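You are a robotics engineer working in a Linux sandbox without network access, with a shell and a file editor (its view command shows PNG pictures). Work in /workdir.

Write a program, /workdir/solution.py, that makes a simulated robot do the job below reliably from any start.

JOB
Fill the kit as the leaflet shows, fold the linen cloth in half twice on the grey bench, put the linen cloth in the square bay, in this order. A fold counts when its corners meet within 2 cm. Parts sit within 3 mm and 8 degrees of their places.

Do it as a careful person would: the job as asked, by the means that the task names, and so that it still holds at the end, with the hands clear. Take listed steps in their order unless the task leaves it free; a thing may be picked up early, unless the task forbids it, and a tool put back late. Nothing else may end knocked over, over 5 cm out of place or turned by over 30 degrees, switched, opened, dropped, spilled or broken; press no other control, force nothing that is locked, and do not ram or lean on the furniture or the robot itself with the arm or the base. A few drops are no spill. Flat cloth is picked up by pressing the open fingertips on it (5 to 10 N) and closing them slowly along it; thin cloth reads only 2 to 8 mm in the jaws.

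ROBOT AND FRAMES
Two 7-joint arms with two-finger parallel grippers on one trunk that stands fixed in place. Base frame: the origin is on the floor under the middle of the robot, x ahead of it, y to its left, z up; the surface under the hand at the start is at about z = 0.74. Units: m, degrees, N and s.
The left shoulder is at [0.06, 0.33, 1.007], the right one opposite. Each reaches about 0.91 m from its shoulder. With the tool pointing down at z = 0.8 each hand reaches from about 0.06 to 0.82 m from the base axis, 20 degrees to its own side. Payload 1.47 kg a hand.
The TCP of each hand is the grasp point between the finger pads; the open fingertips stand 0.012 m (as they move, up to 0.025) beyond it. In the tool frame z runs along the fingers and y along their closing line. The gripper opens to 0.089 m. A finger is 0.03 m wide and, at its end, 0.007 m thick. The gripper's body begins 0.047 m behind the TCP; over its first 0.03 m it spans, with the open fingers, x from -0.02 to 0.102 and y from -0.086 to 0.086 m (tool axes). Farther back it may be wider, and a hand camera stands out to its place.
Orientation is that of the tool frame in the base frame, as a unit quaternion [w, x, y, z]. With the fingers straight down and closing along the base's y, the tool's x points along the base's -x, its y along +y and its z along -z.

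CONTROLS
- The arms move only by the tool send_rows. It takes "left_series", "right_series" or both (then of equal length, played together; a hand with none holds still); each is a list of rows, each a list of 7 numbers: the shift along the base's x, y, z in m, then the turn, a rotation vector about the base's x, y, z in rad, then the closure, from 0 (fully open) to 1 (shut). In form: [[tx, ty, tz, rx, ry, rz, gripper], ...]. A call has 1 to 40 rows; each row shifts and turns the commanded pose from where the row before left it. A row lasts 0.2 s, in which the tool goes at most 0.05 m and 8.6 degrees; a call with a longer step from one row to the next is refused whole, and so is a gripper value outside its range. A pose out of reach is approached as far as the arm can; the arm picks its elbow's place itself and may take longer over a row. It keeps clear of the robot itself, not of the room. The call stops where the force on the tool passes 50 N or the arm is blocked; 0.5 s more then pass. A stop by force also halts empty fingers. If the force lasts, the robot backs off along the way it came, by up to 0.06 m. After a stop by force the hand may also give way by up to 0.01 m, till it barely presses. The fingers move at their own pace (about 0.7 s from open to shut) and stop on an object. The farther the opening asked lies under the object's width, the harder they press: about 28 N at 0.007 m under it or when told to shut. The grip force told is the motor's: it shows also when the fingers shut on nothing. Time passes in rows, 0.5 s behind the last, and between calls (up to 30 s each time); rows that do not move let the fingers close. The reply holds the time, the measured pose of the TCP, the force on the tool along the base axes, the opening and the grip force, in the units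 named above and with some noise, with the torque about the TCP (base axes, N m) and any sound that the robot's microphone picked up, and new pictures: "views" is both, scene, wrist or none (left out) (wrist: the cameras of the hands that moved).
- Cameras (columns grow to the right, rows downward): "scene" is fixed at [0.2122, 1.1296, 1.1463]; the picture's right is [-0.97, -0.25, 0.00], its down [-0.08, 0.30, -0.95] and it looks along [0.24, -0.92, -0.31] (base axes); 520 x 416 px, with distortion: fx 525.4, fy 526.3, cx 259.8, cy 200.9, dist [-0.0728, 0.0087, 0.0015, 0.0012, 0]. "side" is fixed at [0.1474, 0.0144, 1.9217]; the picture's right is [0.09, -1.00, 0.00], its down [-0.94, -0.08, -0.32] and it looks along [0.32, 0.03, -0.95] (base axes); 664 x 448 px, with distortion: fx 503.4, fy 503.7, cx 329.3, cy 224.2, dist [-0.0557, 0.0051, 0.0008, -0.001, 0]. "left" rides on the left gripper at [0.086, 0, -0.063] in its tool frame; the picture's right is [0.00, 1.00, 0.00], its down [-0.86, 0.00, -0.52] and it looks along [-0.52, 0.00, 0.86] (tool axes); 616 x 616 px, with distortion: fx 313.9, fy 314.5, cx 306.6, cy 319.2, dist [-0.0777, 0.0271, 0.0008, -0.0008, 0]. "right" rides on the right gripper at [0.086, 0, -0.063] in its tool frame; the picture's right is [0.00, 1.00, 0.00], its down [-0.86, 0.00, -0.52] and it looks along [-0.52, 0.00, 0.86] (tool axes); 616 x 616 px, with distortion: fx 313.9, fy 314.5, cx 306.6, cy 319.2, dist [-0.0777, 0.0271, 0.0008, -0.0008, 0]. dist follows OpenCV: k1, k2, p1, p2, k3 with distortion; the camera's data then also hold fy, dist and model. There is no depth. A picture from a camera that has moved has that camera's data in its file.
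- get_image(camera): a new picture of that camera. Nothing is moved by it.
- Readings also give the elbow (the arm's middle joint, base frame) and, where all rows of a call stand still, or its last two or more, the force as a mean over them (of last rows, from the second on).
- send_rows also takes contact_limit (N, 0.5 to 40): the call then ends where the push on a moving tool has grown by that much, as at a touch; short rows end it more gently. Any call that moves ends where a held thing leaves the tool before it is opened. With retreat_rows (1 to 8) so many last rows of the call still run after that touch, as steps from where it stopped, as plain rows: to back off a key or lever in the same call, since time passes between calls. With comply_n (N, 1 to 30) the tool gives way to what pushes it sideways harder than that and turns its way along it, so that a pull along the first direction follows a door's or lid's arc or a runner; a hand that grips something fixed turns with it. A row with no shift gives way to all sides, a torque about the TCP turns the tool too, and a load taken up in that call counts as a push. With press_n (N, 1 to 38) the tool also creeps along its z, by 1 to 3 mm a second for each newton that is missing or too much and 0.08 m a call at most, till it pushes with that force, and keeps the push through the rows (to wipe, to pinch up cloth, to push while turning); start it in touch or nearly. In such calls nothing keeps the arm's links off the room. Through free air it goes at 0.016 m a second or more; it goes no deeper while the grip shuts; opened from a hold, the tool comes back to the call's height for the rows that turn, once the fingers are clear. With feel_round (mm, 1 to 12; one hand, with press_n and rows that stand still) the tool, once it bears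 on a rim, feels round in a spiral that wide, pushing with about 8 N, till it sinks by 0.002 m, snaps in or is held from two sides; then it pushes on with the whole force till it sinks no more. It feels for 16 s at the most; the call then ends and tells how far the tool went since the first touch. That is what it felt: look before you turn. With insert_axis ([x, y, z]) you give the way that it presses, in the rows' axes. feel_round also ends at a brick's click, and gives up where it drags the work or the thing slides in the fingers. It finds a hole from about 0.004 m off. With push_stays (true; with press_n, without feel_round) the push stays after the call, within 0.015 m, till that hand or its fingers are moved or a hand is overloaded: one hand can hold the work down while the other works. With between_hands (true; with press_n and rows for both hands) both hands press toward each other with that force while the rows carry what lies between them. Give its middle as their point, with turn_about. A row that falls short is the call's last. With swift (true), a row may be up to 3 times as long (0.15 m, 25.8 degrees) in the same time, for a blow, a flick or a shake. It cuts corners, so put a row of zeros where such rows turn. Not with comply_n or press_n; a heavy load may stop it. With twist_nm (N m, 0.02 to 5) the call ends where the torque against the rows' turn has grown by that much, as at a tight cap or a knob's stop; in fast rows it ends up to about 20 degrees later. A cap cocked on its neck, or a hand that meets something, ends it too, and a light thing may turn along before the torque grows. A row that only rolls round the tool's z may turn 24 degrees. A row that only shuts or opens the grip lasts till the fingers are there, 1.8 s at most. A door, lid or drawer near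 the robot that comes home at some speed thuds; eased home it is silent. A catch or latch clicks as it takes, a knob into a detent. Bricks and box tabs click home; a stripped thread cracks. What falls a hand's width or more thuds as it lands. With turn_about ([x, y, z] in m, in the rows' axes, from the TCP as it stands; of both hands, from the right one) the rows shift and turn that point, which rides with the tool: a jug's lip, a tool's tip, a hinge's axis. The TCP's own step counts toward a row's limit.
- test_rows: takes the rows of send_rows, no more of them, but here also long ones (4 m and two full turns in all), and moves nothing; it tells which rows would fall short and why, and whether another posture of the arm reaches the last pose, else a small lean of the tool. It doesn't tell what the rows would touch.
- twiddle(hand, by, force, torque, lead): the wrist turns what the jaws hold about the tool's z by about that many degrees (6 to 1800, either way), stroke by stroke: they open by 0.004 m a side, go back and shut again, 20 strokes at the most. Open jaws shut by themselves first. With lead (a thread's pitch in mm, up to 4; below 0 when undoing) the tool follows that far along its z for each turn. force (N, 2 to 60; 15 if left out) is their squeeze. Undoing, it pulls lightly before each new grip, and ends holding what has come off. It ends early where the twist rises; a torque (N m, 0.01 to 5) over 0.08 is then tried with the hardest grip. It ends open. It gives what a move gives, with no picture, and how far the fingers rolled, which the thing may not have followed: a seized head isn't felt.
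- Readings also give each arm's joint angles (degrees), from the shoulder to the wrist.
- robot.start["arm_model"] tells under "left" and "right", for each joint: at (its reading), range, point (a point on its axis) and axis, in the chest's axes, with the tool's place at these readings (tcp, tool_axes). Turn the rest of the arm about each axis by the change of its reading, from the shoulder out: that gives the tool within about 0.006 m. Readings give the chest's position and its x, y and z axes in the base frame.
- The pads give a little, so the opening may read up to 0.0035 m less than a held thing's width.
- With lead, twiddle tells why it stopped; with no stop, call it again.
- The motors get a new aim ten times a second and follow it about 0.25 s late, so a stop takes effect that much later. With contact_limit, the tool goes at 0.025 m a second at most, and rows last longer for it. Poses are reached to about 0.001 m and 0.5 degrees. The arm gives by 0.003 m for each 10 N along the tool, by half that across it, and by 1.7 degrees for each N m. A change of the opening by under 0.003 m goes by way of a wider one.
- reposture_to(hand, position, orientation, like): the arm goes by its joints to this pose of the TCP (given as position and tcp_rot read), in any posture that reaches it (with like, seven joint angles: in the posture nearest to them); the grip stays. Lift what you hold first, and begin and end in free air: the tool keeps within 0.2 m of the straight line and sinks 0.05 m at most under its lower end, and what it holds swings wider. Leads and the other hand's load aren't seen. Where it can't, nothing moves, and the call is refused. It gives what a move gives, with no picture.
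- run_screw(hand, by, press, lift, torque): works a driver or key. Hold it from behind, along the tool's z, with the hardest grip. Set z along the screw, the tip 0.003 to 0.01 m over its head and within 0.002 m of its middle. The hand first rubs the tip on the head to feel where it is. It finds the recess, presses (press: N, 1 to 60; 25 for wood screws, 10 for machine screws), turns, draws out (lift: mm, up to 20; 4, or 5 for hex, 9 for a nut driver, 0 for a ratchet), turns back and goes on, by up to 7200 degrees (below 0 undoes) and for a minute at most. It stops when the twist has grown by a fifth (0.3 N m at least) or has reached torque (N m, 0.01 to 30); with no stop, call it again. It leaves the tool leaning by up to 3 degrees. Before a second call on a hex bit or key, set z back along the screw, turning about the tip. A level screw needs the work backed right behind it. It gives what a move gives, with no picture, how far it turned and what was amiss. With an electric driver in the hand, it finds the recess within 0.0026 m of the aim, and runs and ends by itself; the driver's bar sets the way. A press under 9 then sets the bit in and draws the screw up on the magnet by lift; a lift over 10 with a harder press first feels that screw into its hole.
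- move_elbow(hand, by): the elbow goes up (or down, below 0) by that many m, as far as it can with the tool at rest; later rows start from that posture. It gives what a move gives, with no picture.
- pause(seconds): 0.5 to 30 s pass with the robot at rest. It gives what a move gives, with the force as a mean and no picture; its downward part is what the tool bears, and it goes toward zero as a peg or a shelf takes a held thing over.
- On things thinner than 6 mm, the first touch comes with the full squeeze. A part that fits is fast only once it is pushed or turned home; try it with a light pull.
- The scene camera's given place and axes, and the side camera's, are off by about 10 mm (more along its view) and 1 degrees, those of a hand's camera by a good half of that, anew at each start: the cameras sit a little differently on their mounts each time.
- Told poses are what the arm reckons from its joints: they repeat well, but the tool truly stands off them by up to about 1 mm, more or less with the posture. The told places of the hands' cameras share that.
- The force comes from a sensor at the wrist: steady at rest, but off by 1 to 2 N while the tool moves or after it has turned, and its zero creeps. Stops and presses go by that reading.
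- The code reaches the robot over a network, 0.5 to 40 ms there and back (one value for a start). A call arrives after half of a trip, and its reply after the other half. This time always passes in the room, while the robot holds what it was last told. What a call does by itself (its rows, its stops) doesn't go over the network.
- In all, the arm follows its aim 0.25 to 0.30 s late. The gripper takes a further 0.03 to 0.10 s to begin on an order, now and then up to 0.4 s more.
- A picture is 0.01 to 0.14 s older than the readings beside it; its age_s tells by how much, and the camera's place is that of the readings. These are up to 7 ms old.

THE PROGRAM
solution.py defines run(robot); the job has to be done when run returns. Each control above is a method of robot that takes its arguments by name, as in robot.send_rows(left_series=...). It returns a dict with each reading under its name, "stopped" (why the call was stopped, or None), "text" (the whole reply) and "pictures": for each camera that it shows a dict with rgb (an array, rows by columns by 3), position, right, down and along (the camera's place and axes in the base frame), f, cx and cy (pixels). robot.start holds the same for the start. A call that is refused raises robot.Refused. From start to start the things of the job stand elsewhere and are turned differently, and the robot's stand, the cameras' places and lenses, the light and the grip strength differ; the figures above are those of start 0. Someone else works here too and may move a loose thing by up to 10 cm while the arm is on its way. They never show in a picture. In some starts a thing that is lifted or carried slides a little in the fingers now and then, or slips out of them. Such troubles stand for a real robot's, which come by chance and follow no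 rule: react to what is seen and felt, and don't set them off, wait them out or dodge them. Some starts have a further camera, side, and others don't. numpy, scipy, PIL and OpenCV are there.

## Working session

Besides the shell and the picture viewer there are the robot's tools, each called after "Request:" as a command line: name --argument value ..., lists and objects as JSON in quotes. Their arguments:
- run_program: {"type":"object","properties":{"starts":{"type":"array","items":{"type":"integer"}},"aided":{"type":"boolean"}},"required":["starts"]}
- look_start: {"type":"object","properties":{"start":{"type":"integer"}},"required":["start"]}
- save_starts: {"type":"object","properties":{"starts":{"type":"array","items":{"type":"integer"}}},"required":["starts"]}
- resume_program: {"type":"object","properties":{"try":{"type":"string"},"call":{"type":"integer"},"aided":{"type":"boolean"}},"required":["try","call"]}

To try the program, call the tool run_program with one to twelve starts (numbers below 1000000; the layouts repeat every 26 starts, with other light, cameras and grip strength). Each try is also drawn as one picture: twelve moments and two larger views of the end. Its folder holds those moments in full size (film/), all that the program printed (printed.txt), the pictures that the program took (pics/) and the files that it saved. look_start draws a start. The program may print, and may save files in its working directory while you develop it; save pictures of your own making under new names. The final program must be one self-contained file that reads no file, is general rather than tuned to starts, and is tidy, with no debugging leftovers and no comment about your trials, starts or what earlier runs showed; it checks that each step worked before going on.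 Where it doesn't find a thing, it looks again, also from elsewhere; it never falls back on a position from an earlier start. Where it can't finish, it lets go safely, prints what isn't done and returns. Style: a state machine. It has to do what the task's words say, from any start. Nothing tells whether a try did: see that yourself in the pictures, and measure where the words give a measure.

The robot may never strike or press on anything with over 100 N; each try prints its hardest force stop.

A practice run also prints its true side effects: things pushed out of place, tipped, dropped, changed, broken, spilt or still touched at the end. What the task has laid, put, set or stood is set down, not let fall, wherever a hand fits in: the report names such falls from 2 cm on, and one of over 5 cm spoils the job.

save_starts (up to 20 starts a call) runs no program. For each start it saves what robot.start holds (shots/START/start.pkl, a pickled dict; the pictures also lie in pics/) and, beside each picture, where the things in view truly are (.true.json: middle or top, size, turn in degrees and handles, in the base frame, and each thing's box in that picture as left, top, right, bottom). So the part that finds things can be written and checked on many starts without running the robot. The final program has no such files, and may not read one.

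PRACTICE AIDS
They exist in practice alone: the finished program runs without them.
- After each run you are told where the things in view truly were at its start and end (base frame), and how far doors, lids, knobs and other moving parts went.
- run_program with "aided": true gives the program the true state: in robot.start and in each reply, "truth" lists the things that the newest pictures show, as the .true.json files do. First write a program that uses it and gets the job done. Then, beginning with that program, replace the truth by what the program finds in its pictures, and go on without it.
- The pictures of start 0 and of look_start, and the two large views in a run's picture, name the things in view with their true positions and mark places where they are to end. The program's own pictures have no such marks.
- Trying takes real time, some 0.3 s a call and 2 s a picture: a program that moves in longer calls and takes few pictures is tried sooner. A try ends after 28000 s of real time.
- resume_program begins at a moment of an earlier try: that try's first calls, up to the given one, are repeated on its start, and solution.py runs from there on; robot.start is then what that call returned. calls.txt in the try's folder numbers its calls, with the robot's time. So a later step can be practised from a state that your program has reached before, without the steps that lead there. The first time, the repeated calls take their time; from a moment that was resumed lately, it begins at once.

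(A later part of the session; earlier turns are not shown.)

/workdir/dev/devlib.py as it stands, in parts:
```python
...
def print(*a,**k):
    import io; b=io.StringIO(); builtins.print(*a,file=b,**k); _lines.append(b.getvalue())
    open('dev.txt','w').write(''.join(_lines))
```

```bash
cd /workdir; cat src/e_parts.py; ls runs/121_start79/pics | wc -l; python3 - <<'E'
import glob,cv2,numpy as np
def grid(fs,name,cols,w):
    ims=[cv2.resize(cv2.imread(f),(w,w),interpolation=cv2.INTER_AREA) for f in fs]
    for i,f in zip(ims,fs): cv2.putText(i,f.split('start')[1][:2]+' '+f.split('/')[-1][:3],(3,14),0,0.5,(0,0,255),1)
    while len(ims)%cols: ims.append(ims[0]*0)
    cv2.imwrite(f'v/{name}.png',np.vstack([np.hstack(ims[i:i+cols]) for i in range(0,len(ims),cols)]))
P=lambda s,side:sorted(glob.glob(f'runs/121_start{s}/pics/*{side}.png'))
a=P(79,'left'); b=P(89,'left'); print(len(a),len(b))
grid(a[15:27]+b[-50:-38]+b[-6:],'a',6,320)
grid(P(78,'right')[-12:]+P(83,'right')[-12:]+P(81,'right')[-6:],'b',6,320)
E
```

```text
# --------------------------------------------------------------------------
# Finding the parts
# --------------------------------------------------------------------------

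STILL_THERE_SCORE = 0.4
SEEN_SCORE = 0.52
SURE_SCORE = 0.65
SIDE, END, DISC = range(3)


@dataclass
class Placement:
    """A part with the middle and the direction of its axis."""
    part: Part
    middle: np.ndarray
    axis: np.ndarray
    score: float = 0.0

    @property
    def tilt(self):
        return angle_between(self.axis, UP)

    def at_height(self, height):
        return self.middle + (height - self.part.shape.height / 2) * self.axis

    def core(self):
        return self.at_height(np.linspace(0.2, 0.8, 5)[:, None] * self.part.shape.height)

    def skin(self):
        return skin(self.part.shape, self.middle, self.axis)


def likeness(tone, hue):
    """How well tones fit a hue, from 0 to 1."""
    brightness, colour = tone[..., 0], tone[..., 1:]
    if hue == "black":
        return ramp(brightness, -0.6, -1.05) * ramp(norm(colour - (0.2, -0.3)), 0.75, 0.45)
    if hue == "white":
        return ramp(brightness, -0.6, -0.1) * ramp(norm(colour), 0.45, 0.25)
    if hue == "pale":
        return ramp(brightness, -1.2, -0.7) * ramp(norm(colour), 0.9, 0.5)
    along = colour @ unit(hue)
    across = abs(colour @ unit((-hue[1], hue[0])))
    return ramp(along / norm(hue), 0.2, 0.5) * ramp(across - 0.12 * along * (1.0 + np.minimum(along, 1.5)), 0.16, 0.0)


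def crosswise(axes):
    first = unit(np.cross(axes, [0.37, 0.84, 0.4]))
    return first, np.cross(axes, first)


def skin(shape, middles, axes):
    """Points all over the surface of a part."""
    rings = np.array([(height, radius) for low, wide, high, narrow, _ in shape.bands for height, radius in
                      np.linspace((low, wide), (high, narrow), 2 + int((high - low) / 8))]) / 1000.0
    first, second = crosswise(axes)
    local = (circle(16)[:, None] * rings[:, 1, None] + UP * (rings[:, 0, None] - shape.height / 2)).reshape(-1, 3)
    return middles[..., None, :] + local @ np.stack([first, second, axes], -2)


@lru_cache(maxsize=None)
def outline_pattern(shape):
    """For each point of a part's outline: kind, height, radius, angle, its band's middle height, finish."""
    rows = []
    for low, wide, high, narrow, finish in shape.bands:
        count = max(2, int((high - low) / 4))
        for share, angle in itertools.product((np.arange(count) + 0.5) / count, (-90, 90)):
            rows.append((SIDE, low + share * (high - low), wide + share * (narrow - wide), angle, (low + high) / 2, finish))
        for height, radius in ((low, wide), (high, narrow)):
            rows += [(END, height, radius, angle, (low + high) / 2, finish)
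                     for angle in np.linspace(-90, 90, 2 + int(radius / 1.6))[1:-1]]
    for height, radius, finish in shape.discs:
        rows += [(DISC, height, radius, angle, height, finish) for angle in np.arange(0, 360, 240 / radius)]
    kind, height, radius, angle, band, finish = np.array(rows).T
    half = shape.height / 2
    return kind, height / 1000 - half, radius / 1000, np.radians(angle), band / 1000 - half, finish


@lru_cache(maxsize=None)
def edge_table(shape):
    """Which points of the outline are edges, for sines of the viewing elevation from -1 to 1."""
    kind, height, radius, angle, band, finish = (column[:, None] for column in outline_pattern(shape))
    rings = np.vstack([np.linspace((low, wide, (low + high) / 2, look), (high, narrow, (low + high) / 2, look), 30)
                       for low, wide, high, narrow, look in shape.bands])
    ring_height, ring_band = rings[:, [0, 2]].T / 1000.0 - shape.height / 2
    ring_radius, table = rings[:, 1] / 1000.0, []
    for up in np.linspace(-1.0, 1.0, 41):
        toward = np.where(kind == END, -np.sign(height - band) * np.sign(up), 1.0) * np.cos(angle) * radius
        along = ((height - ring_height) * np.sqrt(1.0 - up * up) - toward * up) / (ring_radius * abs(up) + 0.001)
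        inside = (np.hypot(radius * np.sin(angle) / ring_radius, along) < 0.97) & (abs(ring_band - band) > 1e-6)
        covered = inside & ((rings[:, 3] == finish) | ((ring_band - band) * up > 0.0))
        table.append(np.where(kind[:, 0] == DISC, up > 0.2, ~covered.any(1)))
    return np.array(table)


def outline(shape, middles, axes, view):
    """Points of a part's outline in a view, one-pixel steps out of it, and which of them may show."""
    kind, height, radius, angle, band, _ = outline_pattern(shape)
    sight = (view.place - middles)[..., None, :]
    toward, axes = unit(sight), axes[..., None, :]
    from_above = np.sum(toward * axes, -1)
    front = unit(toward - from_above[..., None] * axes + 1e-9)
    flip = np.where(kind == END, -np.sign(height - band) * np.sign(from_above), 1.0)
    radial = (flip * np.cos(angle))[..., None] * front + np.sin(angle)[:, None] * np.cross(axes, front)
    points = middles[..., None, :] + height[:, None] * axes + radius[:, None] * radial
    tangent = np.where((kind == SIDE)[:, None], axes, np.cross(axes, radial))
    outward = unit(np.cross(tangent, view.place - points))
    spread = (height - band)[:, None] * axes + radius[:, None] * radial
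    outward *= (np.sign(np.sum(outward * spread, -1)) * norm(view.place - points) / view.focal[0])[..., None]
    shown = edge_table(shape)[np.round(20 * from_above[..., 0] + 20).astype(int)] & (view.sample(view.clear, points) > 0.99)
    return points, outward, shown


def edge_fit(part, inside, outside):
    """How well the tones on both sides fit the outline's points, which run along the last but one axis."""
    finish = outline_pattern(part.shape)[5]
    own, pale = likeness(inside, part.hue), likeness(inside, "pale")
    fits = np.select([finish == OWN, finish == PALE], [own, 0.8 * pale], np.maximum(own, 0.6 * pale))
    return fits * np.tanh(norm(inside - outside) / 0.2)


def pose_scores(part, middles, axes, views, slack):
    """Share of the outline that the pictures bear out within slack pixels, for many poses at once."""
    found, expected = 0.0, 0.25 * edge_table(part.shape).sum(1).mean()
    for view in views:
        points, outward, shown = outline(part.shape, middles, axes, view)
        margin = unit(outward) * np.maximum(slack * norm(outward), 0.0008 * slack)[..., None]
        fits = edge_fit(part, view.sample(view.tones, points - margin), view.sample(view.tones, points + margin))
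        found, expected = found + np.sum(fits * shown, -1), expected + np.sum(shown, -1)
    return found / expected


def edge_offsets(placement, view, reach):
    """The outline's points, their unit normals, the distance of the edge along each, and weights."""
    points, outward, shown = outline(placement.part.shape, placement.middle, placement.axis, view)
    steps = np.arange(-reach - 1.5, reach + 1.51, 0.5)
    pixels = view.project(points + steps[:, None, None] * outward)
    tone, colour = sample(view.tones, pixels), sample(view.smooth, pixels)
    slope = norm(colour[4:-2] - colour[2:-4])
    fits = edge_fit(placement.part, tone[:-6], tone[6:])
    merit = fits * np.sqrt(slope) * np.exp(-0.5 * (steps[3:-3, None] / reach) ** 2)
    best, index = merit.argmax(0), np.arange(len(points))
    near = slope * (abs(np.arange(len(slope))[:, None] - best) <= 2)
    near = np.clip(near - 0.7 * near.max(0), 0.0, None) + 1e-9
    offsets = steps[3:-3] @ near / near.sum(0)
    return points, unit(outward), offsets * norm(outward), fits[best, index] * shown / norm(outward)


def refine(placement, views, shifts=np.eye(3), turns=np.eye(3), reaches=(5, 4, 3, 2, 2)):
    """Draw a placement onto the edges in the views, moving it only by the given shifts and turns."""
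    placement = Placement(placement.part, placement.middle.copy(), placement.axis.copy())
    shifts, turns = np.reshape(shifts, (-1, 3)), np.reshape(turns, (-1, 3))
    for reach in reaches:
        points, normals, offsets, weights = map(np.concatenate, zip(*(edge_offsets(placement, v, reach) for v in views)))
        effect = np.hstack([normals @ shifts.T, np.cross(points - placement.middle, normals) @ turns.T / 0.02])
        step, trust = np.zeros(effect.shape[1]), weights
        for _ in range(4):
            step = np.linalg.solve((effect.T * trust) @ effect + 300.0 * np.eye(len(step)), (effect.T * trust) @ offsets)
            trust = weights / (1.0 + ((offsets - effect @ step) / (0.0002 * reach)) ** 2)
        placement.middle += step[:len(shifts)] @ shifts
        placement.axis = from_rotvec(step[len(shifts):] @ turns / 0.02) @ placement.axis
    placement.score = float(pose_scores(placement.part, placement.middle, placement.axis, views, 1.5))
    return placement


def at_rest(shape, middles, axes, kit):
    """The same middles at the heights at which the parts touch what is under them."""
    points = skin(shape, middles, axes)
    return middles + UP * np.max(kit.surface(points) - points[..., 2], -1)[..., None]


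def coloured_spots(part, views, grid):
    """The places of a grid at which the views best agree on a patch of the part's colour."""
    found, looks = 0.0, 0.0
    for view in views:
        size = 0.3 * part.shape.radius * view.focal[0] / (view.place[2] - RIM_Z)
        stands_out = ramp(norm(blur(view.tones, size) - cv2.blur(view.tones, (int(14 * size),) * 2)), 0.0, 0.4)
        evidence = np.dstack([blur(likeness(view.tones, part.hue) * view.clear, size) * stands_out, view.clear])
        seen = view.sample(evidence.astype(np.float32), grid)
        found, looks = found + np.sqrt(seen[..., 0]), looks + seen[..., 1]
    merit = found / (looks + 0.7)
    peaks = (merit == ndimage.maximum_filter(merit, (9, 9, 99))) & (merit > max(0.15, 0.4 * merit.max()))
    return grid[peaks][np.argsort(-merit[peaks])]


def find_part(part, views, kit, around, radius, others, hints=()):
    """The best placement of a part near a place and clear of the others: standing, leaning, lying, or None."""
    def possible(fit):
        return kit.may_hold_parts(fit.middle, on_kit) and all(
            norm(other.core()[:, None] - fit.core()).min() > 0.016 for other in others)

    shape, steps = part.shape, np.arange(-radius, radius + 1e-6, 0.004)
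    ground = level_grid(around[0] + steps, around[1] + steps, 0.0)
    ground[..., 2] = kit.surface(ground)
    on_kit = kit.surface(around, 0.06) > BOARD_Z
    ground[~kit.may_hold_parts(ground, on_kit), 2] = 9.0
    grid = ground[:, :, None] + np.arange(0.012, shape.spot / 1000.0 + 0.013, 0.006)[:, None] * UP
    shifts = level_grid(*[np.arange(-0.006, 0.0061, 0.003)] * 2, 0.0).reshape(-1, 1, 3)
    spots, fits = coloured_spots(part, views, grid), [settled(hint, views, kit) for hint in hints]
    for count, families in ((25, [UP[None]]), (8, [0.47 * circle(8) + 0.883 * UP, circle(24)])):
        guesses = []
        for spot, axes in itertools.product(spots[:count], families):
            axes = np.broadcast_to(axes, (len(shifts), *axes.shape))
            middles = at_rest(shape, spot + shifts + (shape.height / 2 - shape.spot / 1000.0) * axes, axes, kit)
            scores = pose_scores(part, middles, axes, views, 2.5)
            best = np.unravel_index(scores.argmax(), scores.shape)
            guesses.append(Placement(part, middles[best], axes[best], scores[best]))
        guesses = sorted(filter(possible, guesses), key=lambda guess: -guess.score)[:3]
        fits += filter(possible, (settled(guess, views, kit) for guess in guesses))
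        best = max(fits, key=lambda fit: fit.score, default=None)
        if best and best.score > SEEN_SCORE:
            spots = [best.at_height(shape.spot / 1000.0), *spots[:0 if best.score > SURE_SCORE else None]]
    return right_way_round(best, views) if best and best.score > SEEN_SCORE else None


def right_way_round(placement, views):
    """The beaker's outline does not tell its ends apart, but the open one is dark inside."""
    if placement.part.shape.discs != BEAKER.discs:
        return placement
    ring, votes = circle(16)[:, :2] @ np.array(crosswise(placement.axis)), 0.0
    for view in views:
        side = np.sign((view.place - placement.middle) @ placement.axis)
        end = placement.middle + side * placement.axis * BEAKER.height / 2
        rim, inside = (np.median(view.sample(view.tones, end + share * BEAKER.radius * ring)[:, 0]) for share in (0.9, 0.45))
        votes += side * (rim - inside - 0.25) * ramp(abs(unit(view.place - end) @ placement.axis), 0.2, 0.6)
    return replace(placement, axis=-placement.axis) if votes < 0.0 else placement


def settled(guess, views, kit):
    """Refine a guess; a part that is nearly upright stands flat on what is under it."""
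    fit = refine(guess, views)
    if fit.tilt < 12.0:
        foot = vec(fit.middle[:2], kit.surface(fit.middle))
        upright = Placement(fit.part, foot + UP * fit.part.shape.height / 2, UP)
        return refine(upright, views, np.eye(3)[:2], [], (3, 2, 2))
    fit.score -= 20.0 * max(0.0, abs(at_rest(fit.part.shape, fit.middle, fit.axis, kit)[2] - fit.middle[2]) - 0.004)
    if fit.tilt < 70.0 and np.ptp(kit.surface(fit.skin(), 0.002)) == 0.0:
        fit.score -= 0.15
    return fit


148
67 81
```

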